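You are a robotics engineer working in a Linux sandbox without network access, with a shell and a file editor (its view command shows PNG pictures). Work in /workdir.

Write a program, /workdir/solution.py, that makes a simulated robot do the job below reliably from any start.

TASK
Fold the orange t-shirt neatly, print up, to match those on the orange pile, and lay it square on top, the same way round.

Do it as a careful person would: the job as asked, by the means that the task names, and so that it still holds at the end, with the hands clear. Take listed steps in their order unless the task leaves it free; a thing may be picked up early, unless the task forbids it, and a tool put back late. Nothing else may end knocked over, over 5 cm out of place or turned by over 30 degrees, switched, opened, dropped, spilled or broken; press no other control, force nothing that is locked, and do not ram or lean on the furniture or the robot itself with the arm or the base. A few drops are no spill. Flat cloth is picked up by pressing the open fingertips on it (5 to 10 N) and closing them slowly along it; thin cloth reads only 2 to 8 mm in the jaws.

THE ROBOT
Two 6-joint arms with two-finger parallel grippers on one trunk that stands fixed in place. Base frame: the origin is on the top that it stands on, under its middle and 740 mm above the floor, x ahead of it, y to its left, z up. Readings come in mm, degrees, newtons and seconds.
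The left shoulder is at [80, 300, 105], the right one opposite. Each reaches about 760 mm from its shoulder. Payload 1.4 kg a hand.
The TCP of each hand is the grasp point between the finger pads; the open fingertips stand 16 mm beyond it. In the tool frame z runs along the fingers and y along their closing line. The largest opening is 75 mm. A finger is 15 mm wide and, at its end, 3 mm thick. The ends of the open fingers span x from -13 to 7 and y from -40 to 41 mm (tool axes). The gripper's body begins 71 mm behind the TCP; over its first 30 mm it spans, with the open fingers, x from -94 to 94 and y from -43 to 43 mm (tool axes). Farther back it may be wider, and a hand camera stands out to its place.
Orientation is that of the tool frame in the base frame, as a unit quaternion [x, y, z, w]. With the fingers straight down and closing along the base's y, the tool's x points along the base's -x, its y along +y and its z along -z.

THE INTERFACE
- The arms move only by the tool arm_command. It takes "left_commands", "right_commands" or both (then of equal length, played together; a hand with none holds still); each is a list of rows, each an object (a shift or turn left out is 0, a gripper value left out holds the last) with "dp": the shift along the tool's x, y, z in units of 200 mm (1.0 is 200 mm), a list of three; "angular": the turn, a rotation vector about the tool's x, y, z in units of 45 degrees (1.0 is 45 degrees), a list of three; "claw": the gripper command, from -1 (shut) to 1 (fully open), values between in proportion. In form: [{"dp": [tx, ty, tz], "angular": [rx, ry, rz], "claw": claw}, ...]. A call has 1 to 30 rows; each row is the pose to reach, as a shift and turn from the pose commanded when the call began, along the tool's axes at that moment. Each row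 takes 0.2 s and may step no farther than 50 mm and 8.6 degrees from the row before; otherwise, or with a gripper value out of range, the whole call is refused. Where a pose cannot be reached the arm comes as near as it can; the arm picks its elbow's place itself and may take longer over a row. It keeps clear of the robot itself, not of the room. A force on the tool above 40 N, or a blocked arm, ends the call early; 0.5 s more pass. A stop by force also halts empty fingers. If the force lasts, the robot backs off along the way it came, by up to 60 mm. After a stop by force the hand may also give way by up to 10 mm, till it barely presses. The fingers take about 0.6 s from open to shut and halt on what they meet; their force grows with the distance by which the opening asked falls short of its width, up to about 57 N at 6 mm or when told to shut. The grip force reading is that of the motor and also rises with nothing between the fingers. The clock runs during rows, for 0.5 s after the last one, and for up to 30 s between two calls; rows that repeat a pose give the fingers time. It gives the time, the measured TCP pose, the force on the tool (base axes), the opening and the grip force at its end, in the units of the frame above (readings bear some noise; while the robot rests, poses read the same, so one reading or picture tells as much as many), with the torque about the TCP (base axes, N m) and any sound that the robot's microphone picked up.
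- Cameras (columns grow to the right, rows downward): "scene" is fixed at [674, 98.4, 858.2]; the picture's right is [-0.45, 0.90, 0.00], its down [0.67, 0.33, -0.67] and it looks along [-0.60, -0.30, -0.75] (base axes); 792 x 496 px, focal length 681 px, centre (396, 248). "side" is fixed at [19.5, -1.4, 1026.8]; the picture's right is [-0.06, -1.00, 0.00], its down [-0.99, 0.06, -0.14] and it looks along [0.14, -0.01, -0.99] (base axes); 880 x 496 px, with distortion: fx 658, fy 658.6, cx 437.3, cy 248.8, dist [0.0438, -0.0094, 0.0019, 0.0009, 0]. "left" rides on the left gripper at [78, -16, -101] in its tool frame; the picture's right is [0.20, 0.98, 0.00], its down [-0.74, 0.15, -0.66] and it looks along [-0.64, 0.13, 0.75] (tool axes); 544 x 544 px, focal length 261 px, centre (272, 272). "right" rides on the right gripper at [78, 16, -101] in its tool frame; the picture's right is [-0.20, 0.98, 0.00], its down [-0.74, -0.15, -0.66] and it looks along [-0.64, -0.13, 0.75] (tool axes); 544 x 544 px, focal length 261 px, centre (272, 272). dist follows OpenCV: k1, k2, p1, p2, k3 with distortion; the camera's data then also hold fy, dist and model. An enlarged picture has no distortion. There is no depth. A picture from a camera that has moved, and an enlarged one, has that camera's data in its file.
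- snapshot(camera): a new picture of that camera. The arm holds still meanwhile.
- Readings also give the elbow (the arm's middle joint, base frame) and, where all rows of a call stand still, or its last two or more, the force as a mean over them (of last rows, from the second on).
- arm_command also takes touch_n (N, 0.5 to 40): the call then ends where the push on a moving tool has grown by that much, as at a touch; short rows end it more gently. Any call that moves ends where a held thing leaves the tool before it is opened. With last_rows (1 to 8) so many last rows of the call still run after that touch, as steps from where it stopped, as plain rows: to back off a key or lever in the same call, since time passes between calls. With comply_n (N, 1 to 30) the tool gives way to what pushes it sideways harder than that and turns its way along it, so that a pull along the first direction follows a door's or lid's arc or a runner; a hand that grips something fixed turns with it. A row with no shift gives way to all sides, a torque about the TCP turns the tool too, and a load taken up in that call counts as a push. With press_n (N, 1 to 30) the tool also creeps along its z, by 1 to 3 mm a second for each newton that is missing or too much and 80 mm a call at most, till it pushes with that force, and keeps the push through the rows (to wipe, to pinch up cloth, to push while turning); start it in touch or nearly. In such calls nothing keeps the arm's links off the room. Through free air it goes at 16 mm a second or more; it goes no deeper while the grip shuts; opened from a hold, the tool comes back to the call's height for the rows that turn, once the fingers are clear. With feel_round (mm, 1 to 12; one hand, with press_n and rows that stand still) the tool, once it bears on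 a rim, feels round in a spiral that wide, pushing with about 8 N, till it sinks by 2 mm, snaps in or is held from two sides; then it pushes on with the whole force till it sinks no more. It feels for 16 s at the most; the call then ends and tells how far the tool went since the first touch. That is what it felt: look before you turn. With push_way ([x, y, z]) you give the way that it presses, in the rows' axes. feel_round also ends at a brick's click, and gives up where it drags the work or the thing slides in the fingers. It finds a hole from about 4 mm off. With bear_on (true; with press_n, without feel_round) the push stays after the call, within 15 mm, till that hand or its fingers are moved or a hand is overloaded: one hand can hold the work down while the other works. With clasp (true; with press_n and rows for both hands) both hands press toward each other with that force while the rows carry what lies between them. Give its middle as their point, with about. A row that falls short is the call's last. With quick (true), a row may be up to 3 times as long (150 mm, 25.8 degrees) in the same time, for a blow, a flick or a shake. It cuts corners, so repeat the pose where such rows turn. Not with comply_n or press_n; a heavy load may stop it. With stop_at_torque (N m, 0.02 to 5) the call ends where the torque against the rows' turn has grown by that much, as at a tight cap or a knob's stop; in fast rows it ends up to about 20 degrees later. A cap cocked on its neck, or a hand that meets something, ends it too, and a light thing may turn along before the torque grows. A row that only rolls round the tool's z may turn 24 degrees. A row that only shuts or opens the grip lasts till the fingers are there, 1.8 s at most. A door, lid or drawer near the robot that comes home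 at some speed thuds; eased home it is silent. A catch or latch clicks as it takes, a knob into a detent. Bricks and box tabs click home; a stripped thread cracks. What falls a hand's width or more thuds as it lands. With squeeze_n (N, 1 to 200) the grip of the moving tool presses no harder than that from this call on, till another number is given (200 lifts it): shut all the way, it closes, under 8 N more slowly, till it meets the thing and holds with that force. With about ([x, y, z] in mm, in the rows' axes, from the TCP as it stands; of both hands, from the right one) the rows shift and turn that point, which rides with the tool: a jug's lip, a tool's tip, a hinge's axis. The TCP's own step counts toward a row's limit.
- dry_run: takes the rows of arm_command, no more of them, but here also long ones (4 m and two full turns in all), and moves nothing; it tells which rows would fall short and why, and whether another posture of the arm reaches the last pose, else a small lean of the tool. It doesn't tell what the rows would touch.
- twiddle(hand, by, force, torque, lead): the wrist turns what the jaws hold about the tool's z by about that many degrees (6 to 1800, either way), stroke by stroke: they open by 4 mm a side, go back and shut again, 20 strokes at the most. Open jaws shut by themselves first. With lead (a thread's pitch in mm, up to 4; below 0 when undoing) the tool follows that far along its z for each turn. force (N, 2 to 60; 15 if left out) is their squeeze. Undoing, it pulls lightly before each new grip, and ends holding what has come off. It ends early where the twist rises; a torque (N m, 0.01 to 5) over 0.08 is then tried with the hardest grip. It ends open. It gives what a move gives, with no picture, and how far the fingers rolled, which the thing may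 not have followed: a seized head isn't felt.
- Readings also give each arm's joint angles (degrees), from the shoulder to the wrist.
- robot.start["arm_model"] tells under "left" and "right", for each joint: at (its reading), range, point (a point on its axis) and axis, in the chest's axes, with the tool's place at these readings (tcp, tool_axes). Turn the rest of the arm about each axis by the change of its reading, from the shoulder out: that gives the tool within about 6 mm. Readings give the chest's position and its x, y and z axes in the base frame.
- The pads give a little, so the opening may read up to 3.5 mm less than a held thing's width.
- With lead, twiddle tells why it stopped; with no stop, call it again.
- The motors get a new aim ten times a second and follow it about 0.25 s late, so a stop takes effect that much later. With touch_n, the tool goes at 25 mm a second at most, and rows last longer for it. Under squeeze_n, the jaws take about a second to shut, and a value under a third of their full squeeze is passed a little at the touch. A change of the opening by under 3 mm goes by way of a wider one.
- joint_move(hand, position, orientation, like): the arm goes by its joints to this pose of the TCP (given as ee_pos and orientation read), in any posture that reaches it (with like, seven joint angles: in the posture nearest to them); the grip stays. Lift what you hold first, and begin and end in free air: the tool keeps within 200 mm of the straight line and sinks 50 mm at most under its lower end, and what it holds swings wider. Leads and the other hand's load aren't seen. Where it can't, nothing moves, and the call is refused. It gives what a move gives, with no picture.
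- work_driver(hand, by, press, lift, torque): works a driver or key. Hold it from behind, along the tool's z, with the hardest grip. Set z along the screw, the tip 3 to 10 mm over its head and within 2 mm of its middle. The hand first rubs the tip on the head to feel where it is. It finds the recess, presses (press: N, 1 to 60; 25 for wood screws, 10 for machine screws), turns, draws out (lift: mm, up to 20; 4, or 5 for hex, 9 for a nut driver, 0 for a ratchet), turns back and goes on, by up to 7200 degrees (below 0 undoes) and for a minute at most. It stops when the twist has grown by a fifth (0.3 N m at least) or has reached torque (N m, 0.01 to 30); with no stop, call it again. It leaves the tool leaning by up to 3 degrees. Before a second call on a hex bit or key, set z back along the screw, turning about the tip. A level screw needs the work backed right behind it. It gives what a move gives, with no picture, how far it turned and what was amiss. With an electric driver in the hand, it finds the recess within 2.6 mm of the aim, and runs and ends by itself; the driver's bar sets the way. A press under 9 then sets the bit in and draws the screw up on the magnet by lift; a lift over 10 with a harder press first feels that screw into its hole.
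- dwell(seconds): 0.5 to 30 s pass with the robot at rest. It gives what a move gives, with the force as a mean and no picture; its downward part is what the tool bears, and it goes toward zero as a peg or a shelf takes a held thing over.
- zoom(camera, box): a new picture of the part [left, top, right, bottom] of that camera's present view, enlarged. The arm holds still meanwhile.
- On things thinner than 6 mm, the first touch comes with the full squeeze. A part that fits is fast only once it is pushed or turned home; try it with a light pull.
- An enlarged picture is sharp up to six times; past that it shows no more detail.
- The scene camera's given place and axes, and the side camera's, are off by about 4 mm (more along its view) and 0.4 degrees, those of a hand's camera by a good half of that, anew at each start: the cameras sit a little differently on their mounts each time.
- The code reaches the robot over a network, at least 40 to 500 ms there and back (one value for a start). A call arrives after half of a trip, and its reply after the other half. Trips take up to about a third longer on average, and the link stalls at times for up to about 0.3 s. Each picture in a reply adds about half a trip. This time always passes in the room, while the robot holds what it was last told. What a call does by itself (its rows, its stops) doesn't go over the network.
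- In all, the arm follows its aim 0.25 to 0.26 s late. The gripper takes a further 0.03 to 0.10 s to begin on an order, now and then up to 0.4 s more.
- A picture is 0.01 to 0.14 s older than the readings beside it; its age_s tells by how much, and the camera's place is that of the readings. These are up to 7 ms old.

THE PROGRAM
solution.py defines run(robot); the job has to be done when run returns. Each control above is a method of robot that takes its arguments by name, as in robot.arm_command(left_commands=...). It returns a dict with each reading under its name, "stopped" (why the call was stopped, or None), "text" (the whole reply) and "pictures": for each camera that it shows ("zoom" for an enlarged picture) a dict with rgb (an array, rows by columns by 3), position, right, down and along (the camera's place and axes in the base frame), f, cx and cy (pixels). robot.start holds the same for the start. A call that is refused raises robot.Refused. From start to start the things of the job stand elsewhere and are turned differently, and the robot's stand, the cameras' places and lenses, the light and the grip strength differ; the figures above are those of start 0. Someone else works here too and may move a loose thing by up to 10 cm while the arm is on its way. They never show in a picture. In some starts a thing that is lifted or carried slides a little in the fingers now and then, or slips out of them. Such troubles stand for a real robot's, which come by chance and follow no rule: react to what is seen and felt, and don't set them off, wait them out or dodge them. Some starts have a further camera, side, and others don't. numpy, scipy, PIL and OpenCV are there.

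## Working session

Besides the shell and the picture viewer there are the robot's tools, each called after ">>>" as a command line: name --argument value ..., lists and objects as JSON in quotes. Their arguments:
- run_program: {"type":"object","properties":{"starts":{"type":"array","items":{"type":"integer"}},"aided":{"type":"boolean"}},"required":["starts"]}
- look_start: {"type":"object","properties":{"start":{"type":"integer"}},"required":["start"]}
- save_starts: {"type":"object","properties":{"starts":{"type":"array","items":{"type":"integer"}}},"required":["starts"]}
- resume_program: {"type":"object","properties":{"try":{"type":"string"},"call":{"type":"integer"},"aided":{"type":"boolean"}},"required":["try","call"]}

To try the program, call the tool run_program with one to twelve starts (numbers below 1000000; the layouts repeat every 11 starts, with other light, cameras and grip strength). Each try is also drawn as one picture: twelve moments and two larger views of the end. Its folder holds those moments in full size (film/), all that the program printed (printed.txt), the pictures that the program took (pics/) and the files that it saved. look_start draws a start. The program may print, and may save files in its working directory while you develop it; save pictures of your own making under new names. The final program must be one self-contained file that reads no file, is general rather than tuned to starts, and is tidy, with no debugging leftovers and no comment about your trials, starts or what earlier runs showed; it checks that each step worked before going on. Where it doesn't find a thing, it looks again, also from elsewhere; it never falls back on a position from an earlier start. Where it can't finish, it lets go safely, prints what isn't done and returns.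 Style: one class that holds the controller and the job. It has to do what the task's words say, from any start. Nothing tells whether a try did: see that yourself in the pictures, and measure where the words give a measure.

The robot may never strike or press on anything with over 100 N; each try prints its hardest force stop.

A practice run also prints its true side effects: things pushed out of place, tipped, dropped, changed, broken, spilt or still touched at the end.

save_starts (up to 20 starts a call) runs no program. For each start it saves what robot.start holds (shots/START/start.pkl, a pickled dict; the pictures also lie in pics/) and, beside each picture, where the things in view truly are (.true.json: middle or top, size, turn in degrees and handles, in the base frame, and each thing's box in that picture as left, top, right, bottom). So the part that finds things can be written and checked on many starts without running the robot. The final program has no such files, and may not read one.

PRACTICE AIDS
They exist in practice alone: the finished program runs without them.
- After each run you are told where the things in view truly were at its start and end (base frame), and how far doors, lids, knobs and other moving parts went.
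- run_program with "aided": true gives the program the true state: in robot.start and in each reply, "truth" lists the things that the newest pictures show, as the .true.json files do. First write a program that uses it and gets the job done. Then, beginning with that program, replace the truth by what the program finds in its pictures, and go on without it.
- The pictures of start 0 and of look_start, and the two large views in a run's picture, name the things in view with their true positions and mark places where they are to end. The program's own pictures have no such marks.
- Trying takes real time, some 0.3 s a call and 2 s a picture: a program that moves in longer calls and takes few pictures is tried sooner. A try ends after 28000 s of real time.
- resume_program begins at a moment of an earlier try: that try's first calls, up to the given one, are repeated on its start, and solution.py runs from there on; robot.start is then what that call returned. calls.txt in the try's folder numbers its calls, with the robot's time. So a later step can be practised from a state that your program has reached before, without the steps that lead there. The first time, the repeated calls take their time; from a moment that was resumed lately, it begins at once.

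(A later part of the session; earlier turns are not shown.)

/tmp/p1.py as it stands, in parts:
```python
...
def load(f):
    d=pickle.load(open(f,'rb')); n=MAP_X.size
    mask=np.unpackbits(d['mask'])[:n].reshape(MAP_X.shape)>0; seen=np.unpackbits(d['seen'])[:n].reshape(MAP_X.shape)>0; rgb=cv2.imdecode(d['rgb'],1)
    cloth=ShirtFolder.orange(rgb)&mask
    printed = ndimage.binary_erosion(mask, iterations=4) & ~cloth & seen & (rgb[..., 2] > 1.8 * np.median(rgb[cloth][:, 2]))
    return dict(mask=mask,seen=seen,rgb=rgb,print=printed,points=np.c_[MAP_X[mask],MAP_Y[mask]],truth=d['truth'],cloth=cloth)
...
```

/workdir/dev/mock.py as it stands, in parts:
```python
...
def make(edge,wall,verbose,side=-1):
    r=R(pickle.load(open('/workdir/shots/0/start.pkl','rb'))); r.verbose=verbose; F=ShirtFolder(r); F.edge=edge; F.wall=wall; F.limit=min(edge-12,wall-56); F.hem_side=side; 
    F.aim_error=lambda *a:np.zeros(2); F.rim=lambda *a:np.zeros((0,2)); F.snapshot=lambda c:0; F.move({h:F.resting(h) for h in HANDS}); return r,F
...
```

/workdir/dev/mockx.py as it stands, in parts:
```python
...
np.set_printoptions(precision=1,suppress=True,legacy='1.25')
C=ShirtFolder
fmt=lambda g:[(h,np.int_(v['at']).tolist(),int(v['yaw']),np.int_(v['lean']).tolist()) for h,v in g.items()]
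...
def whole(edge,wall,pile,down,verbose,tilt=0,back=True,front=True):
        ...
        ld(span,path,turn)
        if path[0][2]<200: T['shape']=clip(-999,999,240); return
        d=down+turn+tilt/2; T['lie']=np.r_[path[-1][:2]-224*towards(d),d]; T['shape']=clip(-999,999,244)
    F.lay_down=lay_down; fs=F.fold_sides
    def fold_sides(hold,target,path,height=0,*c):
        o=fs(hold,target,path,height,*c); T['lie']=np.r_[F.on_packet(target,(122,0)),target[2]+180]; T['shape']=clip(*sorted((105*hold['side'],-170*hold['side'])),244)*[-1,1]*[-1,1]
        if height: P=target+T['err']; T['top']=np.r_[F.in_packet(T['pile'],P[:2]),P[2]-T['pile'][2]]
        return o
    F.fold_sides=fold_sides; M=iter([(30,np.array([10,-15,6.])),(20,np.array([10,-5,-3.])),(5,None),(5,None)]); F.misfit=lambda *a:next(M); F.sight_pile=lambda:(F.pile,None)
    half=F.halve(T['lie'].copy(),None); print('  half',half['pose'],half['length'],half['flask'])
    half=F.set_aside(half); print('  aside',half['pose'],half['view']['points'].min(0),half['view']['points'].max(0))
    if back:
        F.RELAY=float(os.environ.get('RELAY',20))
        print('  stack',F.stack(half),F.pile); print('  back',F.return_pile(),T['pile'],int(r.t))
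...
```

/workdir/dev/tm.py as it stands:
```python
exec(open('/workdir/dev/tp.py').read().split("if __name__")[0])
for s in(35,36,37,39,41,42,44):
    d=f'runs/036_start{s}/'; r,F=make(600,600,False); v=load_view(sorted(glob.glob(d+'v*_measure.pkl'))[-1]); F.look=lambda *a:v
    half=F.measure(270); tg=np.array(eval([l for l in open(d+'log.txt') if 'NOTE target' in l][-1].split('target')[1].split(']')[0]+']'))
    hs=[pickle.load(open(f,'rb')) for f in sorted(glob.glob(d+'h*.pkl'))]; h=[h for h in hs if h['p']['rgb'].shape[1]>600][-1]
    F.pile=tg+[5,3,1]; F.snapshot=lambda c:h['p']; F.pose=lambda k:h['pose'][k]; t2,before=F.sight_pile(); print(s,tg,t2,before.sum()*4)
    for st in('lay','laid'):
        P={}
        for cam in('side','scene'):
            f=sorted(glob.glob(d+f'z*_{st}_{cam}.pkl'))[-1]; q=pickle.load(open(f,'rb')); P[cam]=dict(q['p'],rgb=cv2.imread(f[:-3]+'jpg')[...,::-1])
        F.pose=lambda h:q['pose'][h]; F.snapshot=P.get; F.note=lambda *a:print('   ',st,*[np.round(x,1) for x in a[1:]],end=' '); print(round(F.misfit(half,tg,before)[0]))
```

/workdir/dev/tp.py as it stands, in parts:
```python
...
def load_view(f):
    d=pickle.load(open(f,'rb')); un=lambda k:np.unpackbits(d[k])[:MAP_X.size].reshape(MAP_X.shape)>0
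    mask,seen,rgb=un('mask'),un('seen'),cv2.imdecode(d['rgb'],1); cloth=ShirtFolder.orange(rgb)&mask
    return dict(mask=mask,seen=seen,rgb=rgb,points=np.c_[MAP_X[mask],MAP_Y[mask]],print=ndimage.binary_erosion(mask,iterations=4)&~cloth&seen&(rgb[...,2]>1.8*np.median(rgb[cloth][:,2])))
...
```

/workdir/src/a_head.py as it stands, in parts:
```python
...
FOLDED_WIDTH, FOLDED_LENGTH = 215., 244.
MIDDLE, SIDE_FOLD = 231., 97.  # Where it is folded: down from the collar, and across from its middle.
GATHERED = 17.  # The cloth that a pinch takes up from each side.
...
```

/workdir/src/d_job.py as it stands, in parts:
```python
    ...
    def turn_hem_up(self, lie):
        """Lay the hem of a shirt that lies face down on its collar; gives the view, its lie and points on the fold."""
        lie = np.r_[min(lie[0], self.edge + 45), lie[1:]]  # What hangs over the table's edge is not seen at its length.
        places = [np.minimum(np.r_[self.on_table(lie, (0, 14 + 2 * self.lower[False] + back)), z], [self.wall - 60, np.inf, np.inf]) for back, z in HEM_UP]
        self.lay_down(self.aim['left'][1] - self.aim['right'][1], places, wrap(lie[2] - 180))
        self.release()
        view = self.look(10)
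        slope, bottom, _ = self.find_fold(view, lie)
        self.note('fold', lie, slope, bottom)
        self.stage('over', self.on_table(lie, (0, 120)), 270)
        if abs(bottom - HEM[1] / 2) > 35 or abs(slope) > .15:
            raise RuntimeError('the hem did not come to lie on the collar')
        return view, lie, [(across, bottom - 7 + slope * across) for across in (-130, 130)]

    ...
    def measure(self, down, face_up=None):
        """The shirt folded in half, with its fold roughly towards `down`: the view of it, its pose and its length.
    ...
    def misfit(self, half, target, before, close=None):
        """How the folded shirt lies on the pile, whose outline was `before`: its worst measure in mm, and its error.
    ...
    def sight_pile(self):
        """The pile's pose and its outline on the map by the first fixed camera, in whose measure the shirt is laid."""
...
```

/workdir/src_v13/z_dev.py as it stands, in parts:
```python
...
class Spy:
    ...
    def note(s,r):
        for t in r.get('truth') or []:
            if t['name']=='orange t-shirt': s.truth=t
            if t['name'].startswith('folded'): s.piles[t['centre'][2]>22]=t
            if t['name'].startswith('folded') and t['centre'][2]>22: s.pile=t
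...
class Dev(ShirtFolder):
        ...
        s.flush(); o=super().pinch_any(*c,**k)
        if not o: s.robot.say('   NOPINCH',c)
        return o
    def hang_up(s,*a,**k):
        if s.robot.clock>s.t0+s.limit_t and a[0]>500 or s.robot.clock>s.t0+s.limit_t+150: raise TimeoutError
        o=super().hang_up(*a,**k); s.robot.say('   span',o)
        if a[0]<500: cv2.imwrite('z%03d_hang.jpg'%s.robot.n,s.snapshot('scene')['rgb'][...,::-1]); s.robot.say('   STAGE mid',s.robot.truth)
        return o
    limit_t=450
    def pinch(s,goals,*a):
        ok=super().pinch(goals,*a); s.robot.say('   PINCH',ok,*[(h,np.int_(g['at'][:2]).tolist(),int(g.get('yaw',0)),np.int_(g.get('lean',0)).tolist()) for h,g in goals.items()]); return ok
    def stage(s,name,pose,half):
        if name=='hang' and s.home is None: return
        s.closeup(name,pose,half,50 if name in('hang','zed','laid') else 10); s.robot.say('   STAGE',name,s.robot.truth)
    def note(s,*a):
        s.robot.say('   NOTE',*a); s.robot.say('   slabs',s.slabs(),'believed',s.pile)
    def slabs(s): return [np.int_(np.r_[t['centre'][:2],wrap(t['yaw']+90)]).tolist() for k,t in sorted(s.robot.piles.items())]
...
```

View /workdir/v/m.jpg

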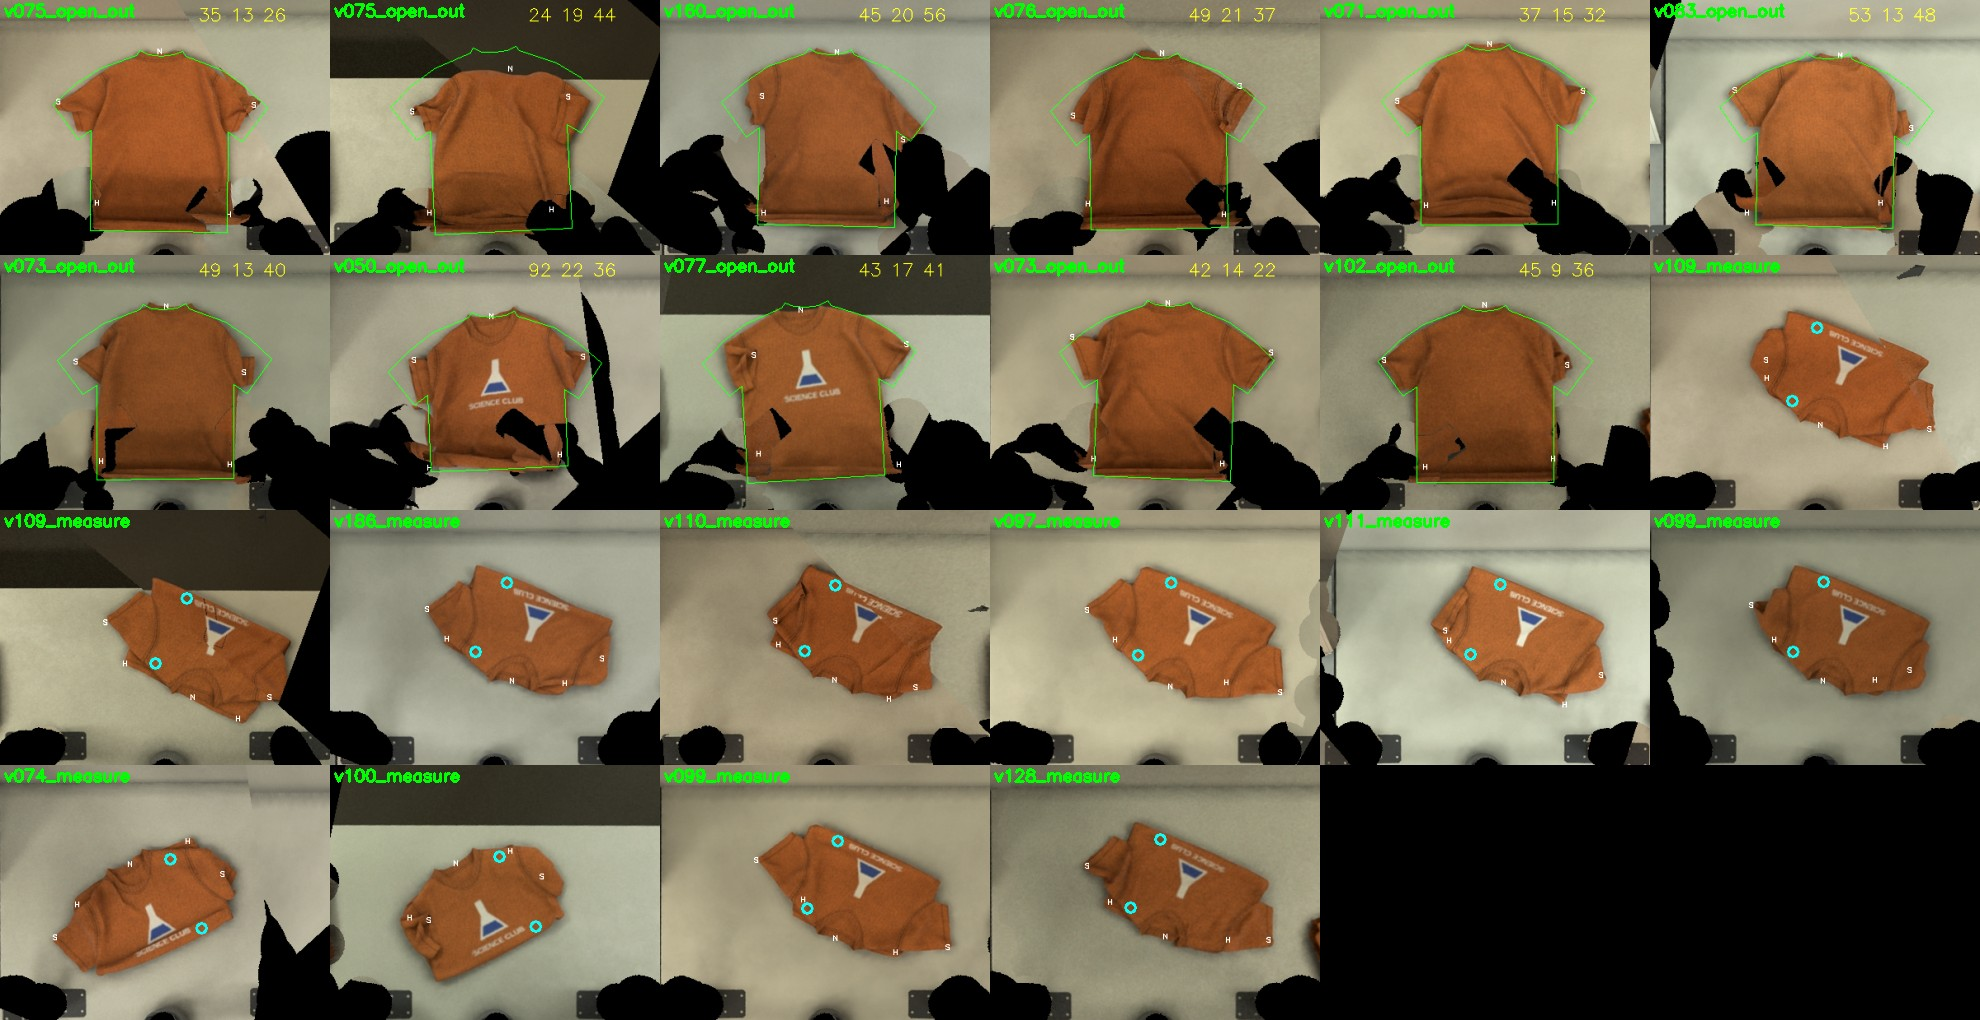

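```bash
cd /workdir; sed -i 's/(0, 14 + 2 \* self.lower\[False\] + back)/(0, 19 + 2 * self.lower[False] + back)/' src/d_job.py; sed -i 's/MIDDLE, SIDE_FOLD = 231., 97./MIDDLE, SIDE_FOLD = 232., 97./' src/a_head.py; sed -i 's/limit_t=450/limit_t=300/' src/z_dev.py; cat src/{a_head,b_motion,c_vision,d_job,z_dev}.py > solution.py; python3 -c "import solution"
sed 's/^C=ShirtFolder/C=ShirtFolder; ENOUGH=0,0,0,np.inf/; s/(5,None),(5,None)/(5,np.zeros(3)),(5,np.zeros(3)),(5,None)/' dev/mockx.py > /tmp/mx.py; ONLY="3" DOWN="0" V=1 python3 /tmp/mx.py | grep -E "follow|fold_sides|stack|back|ERR|Error" | awk '{print $1}' | uniq -c | tr '\n' ' '
cat > /tmp/t3.py <<'E'
import os,sys; os.makedirs('/tmp/w_start1',exist_ok=True)
src=open('/workdir/dev/tm.py').read()
exec(open('/workdir/dev/tp.py').read().split("if __name__")[0]); exec(open('/workdir/src/z_dev.py').read())
os.chdir('/workdir'); d='runs/036_start35/'; r,F0=make(600,600,False); v=load_view(sorted(glob.glob(d+'v*_measure.pkl'))[-1]); F0.look=lambda *a:v; half=F0.measure(270)
P={}
for cam in('side','scene'):
    f=sorted(glob.glob(d+f'z*_lay_{cam}.pkl'))[-1]; q=pickle.load(open(f,'rb')); P[cam]=dict(q['p'],rgb=cv2.imread(f[:-3]+'jpg')[...,::-1])
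h=[h for h in [pickle.load(open(f,'rb')) for f in sorted(glob.glob(d+'h*.pkl'))] if h['p']['rgb'].shape[1]>600][-1]
os.chdir('/tmp/w_start1'); F=Dev(Spy(r)); F.pile=np.array([328,-121,6.]); F.snapshot=lambda c:h['p']; tg,before=F.sight_pile(); F.note('target',tg); F.snapshot=P.get
print(F.misfit(half,tg,before),F.misfit(half,tg,before,np.zeros(3))); print(open('log.txt').read()[:400])
E
python3 /tmp/t3.py
```

```text
      2 fold_sides       9 follow       3 fold_sides      10 follow       1 fold_sides      10 follow       1 fold_sides      10 follow       1 fold_sides      10 follow       1 fold_sides       1 stack       1 back lie 22 [15 15  4]
lie 22 [15 15  4]
(22.395820002263292, array([15.3, 15.1,  4.6])) (22.395820002263292, array([15.3, 15.1,  4.6]))
   read [254.9, -124.6] 6.4 46416
   NOTE target [328.0, -121.5, 6.4]
   slabs [] believed [328.0, -121.0, 6.0]
   NOTE lie [12.0, 20.0, 7.0] 0.7 [12.0, 20.0, 14.7, 22.4, 7.8, 0.0, 0.0] [15.3, 15.1, 4.6]
   slabs [] believed [328.0, -121.0, 6.0]
   NOTE lie [12.0, 20.0, 7.0] 0.7 [12.0, 20.0, 14.7, 22.4, 7.8, 0.0, 0.0] [15.3, 15.1, 4.6]
   slabs [] believed [328.0, -121.0, 6.0]
```

```bash
cd /workdir && wc -l src/*.py solution.py && cat src/z_dev.py && ls runs | tail -3
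```

```text
   145 src/a_head.py
   321 src/b_motion.py
   352 src/c_vision.py
   627 src/d_job.py
   116 src/z_dev.py
    97 src/z_exp.py
    15 src/z_push.py
  1561 solution.py
  3234 total


import os, pickle, time, traceback
ENOUGH=0,0,0,np.inf
class Spy:
    def __init__(s,robot): s.r=robot; s.start=robot.start; s.Refused=robot.Refused; s.n=0; s.f=open('log.txt','w'); s.t0=time.time(); s.truth=None; s.pile=None; s.piles={}; s.clock=0; s.note(robot.start)
    def note(s,r):
        for t in r.get('truth') or []:
            if t['name']=='orange t-shirt': s.truth=t
            if t['name'].startswith('folded'): s.piles[t['centre'][2]>22]=t
            if t['name'].startswith('folded') and t['centre'][2]>22: s.pile=t
    def say(s,*a): print(*[np.round(x,1).tolist() if isinstance(x,(np.ndarray,float,np.floating)) else x for x in a],file=s.f,flush=True)
    def __getattr__(s,name):
        def call(**k):
            r=getattr(s.r,name)(**k); s.n+=1; s.note(r); s.clock=r.get('clock') or s.clock
            odd=[l[:260] for l in r['text'].split('\n') if not l.startswith(('left_','right_','left joints','right joints','stops so','chest','clock','truth'))]
            if name=='arm_command':
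                import sys; fr=sys._getframe(); names=[]
                while fr: names.append(fr.f_code.co_name); fr=fr.f_back
                hs=[h for h in HANDS if h+'_commands' in k]
                s.say('#%d'%s.n,'/'.join([n for n in names if n not in('call','move','wrapped')][:2][::-1]),len(k[hs[0]+'_commands']),'t=%.0f/%.0f'%(s.clock,time.time()-s.t0),*['%s%s F%s w%s'%(h[0],np.int_(r[h+'_ee_pos']).tolist(),np.int_(r[h+'_contact_force']).tolist(),r[h+'_grip_width']) for h in hs],odd or '')
            elif name not in('snapshot','zoom') and 'every row' not in r['text']: s.say('#%d'%s.n,name,odd)
            return r
        return call
class Dev(ShirtFolder):
    def px(s,p): return int((860-p[1])/2),int((680-p[0])/2)
    def flush(s):
        if getattr(s,'im',None) is not None: cv2.imwrite(s.imname,s.im[20:330,230:630])
    def look(s,*a):
        import sys; v=super().look(*a); r=s.robot; who=sys._getframe(1).f_code.co_name
        s.im=np.ascontiguousarray(v['rgb'][...,::-1]); s.imname='v%03d_%s.png'%(r.n,who)
        if r.truth:
            for p,t in zip(r.truth['own_corners']+[r.truth['neck']],'HHSSN'): cv2.putText(s.im,t,(s.px(p)[0]-3,s.px(p)[1]+3),0,0.3,(255,255,255),1)
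            r.say('   T',np.int_(r.truth['own_corners']).tolist(),np.int_(r.truth['neck']).tolist(),r.truth['lies_open'],r.truth['top_z'])
        r.say('   look',who,'area',v['mask'].sum()*4,'print',v['print'].sum())
        pickle.dump(dict(mask=np.packbits(v['mask']),seen=np.packbits(v['seen']),rgb=cv2.imencode('.jpg',v['rgb'],[1,97])[1],truth=r.truth,edge=s.edge,wall=s.wall),open(s.imname[:-3]+'pkl','wb'))
        s.flush(); return v
    def fit_pattern(s,v,down):
        lie,k,b,sl=super().fit_pattern(v,down); s.robot.say('   fit',down,lie,float(k),float(b),float(sl))
        if b<55:
            P=np.vstack([PATTERN[::-1]*[-1,1],PATTERN]); P=P-np.outer(P[:,1]>260,[0,k])
            cv2.polylines(s.im,[np.array([s.px(p) for p in s.on_table(lie,P)])],False,(0,255,0),1); cv2.putText(s.im,'%.0f %.0f %.0f'%(k,b,sl),(470,45),0,.7,(0,255,255),1); s.flush()
        return lie,k,b,sl
    def pinch_any(s,*c,**k):
        for g in c[0].values(): cv2.circle(s.im,s.px(g[0]),6,(255,255,0),2)
        s.flush(); o=super().pinch_any(*c,**k)
        if not o: s.robot.say('   NOPINCH',c)
        return o
    def hang_up(s,*a,**k):
        if s.robot.clock>s.t0+s.limit_t and a[0]>500 or s.robot.clock>s.t0+s.limit_t+150: raise TimeoutError
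        o=super().hang_up(*a,**k); s.robot.say('   span',o)
        if a[0]<500: cv2.imwrite('z%03d_hang.jpg'%s.robot.n,s.snapshot('scene')['rgb'][...,::-1]); s.robot.say('   STAGE mid',s.robot.truth)
        return o
    limit_t=300
    def pinch(s,goals,*a):
        ok=super().pinch(goals,*a); s.robot.say('   PINCH',ok,*[(h,np.int_(g['at'][:2]).tolist(),int(g.get('yaw',0)),np.int_(g.get('lean',0)).tolist()) for h,g in goals.items()]); return ok
    def stage(s,name,pose,half):
        if name=='hang' and s.home is None: return
        s.closeup(name,pose,half,50 if name in('hang','zed','laid') else 10); s.robot.say('   STAGE',name,s.robot.truth)
    def note(s,*a):
        s.robot.say('   NOTE',*a); s.robot.say('   slabs',s.slabs(),'believed',s.pile)
    def slabs(s): return [np.int_(np.r_[t['centre'][:2],wrap(t['yaw']+90)]).tolist() for k,t in sorted(s.robot.piles.items())]
    def read_print(s,p,near,top):
        o=super().read_print(p,near,top); n=s.robot.n; cv2.imwrite('h%03d.jpg'%n,p['rgb'][...,::-1]); pickle.dump(dict(p=p,near=near,top=top,piles=s.robot.piles,truth=s.robot.truth,pose={h:s.pose(h) for h in HANDS}),open('h%03d.pkl'%n,'wb'))
        s.robot.say('   read',o[0],o[1],o[2] is not None and len(o[2])*4); return o
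    def aim_error(s,hand,view,spot):
        snap=s.snapshot; p=snap(hand); s.snapshot=lambda c:p; o=super().aim_error(hand,view,spot); del s.snapshot; n=s.robot.n
        cv2.imwrite('a%03d.jpg'%n,p['rgb'][...,::-1]); pickle.dump(dict(p=p,mask=view['mask'],spot=spot,hand=hand,pose={h:s.pose(h) for h in HANDS}),open('a%03d.pkl'%n,'wb')); s.robot.say('   aim',hand,o); return o
    def return_pile(s):
        return True if s.SKIP else super().return_pile()
    SKIP=False
    def locate_pile(s,*a):
        o=super().locate_pile(*a); s.robot.say('   located',s.pile,'slabs',s.slabs()); return o
    def push(s,b,e):
        w=unit((e-b['at'])[:2]); s.robot.say('   push',int(heading(w)),int(np.linalg.norm(e-b['at'])-35),'skew',int(wrap(heading(w)-s.pile[2],90)),'lean',int(round(np.linalg.norm(b['lean'])*np.sign(b['lean']@w))),'from',s.pile); super().push(b,e)
    def next_stroke(s,goal):
        s.robot.say('   route',goal); return super().next_stroke(goal)
    def feel_table(s,*a):
        o=super().feel_table(*a); s.robot.say('   floor',o); return o
    def attempt(s,step,*a):
        try: return step(*a)
        except (RuntimeError,s.robot.Refused) as e:
            s.robot.say('   TROUBLE',step.__name__,str(e)[:200]); print('Trouble %.0f:'%s.robot.clock,step.__name__,str(e)[:100]); s.recover()
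    TRIES=2
    def closeup(s,name,c,half=200,z=10):
        for cam in s.cameras:
            p=s.robot.start['pictures'][cam]; P=np.array([[c[0]+i*half,c[1]+j*half,z] for i in(-1,1) for j in(-1,1)]); u,v,_=s.project(p,P); h,w=p['rgb'].shape[:2]
            box=[int(max(u.min(),0)),int(max(v.min(),0)),int(min(u.max(),w)),int(min(v.max(),h))]
            if box[2]-box[0]>40 and box[3]-box[1]>40:
                q=s.robot.zoom(camera=cam,box=box)['pictures']['zoom']; nm='z%03d_%s_%s'%(s.robot.n,name,cam); cv2.imwrite(nm+'.jpg',q['rgb'][...,::-1],[1,97])
                pickle.dump(dict(p={k:v for k,v in q.items() if k!='rgb'},pose={h:s.pose(h) for h in HANDS},truth=s.robot.truth,piles=s.robot.piles,pile=s.pile),open(nm+'.pkl','wb'))
    def job(s):
        s.t0=s.robot.start['clock']
        if s.t0>100:
            s.rest_joints={h:[0,25,0,75,80,90,0] for h in HANDS}
            return s.resumed()
        o=super().job(); s.closeup('end',s.pile,190,50); print('t',s.robot.clock); return o
    def stack(s,half):
        o=super().stack(half); s.robot.say('   MISFIT',o); print('misfit',round(o,1),'at',int(s.robot.clock))
        return min(o,0)
    def misfit(s,*a):
        o=super().misfit(*a); print('lie',round(o[0]),np.int_(o[1])); return o
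    def out_of_the_way(s,*a):
        o=super().out_of_the_way(*a)
        if o: s.robot.say('   DETOUR',o)
        return o
    def find_pile(s):
        o=super().find_pile()
        s.robot.say('edge',s.edge,s.wall,s.pile,s.pile_side,s.hem_side); return o
def run(robot):
    spy=Spy(robot)
    if 'left' not in (robot.start.get('pictures') or {}) or 'scene' not in robot.start['pictures']:
        spy.start=dict(robot.start); spy.start['pictures']={c:spy.snapshot(camera=c)['pictures'][c] for c in('side','scene','left','right')}
    try: Dev(spy).run()
    except TimeoutError: print('out of time')
    except Exception: print(traceback.format_exc()[-700:])
037_start48
037_start50
037_start52
```

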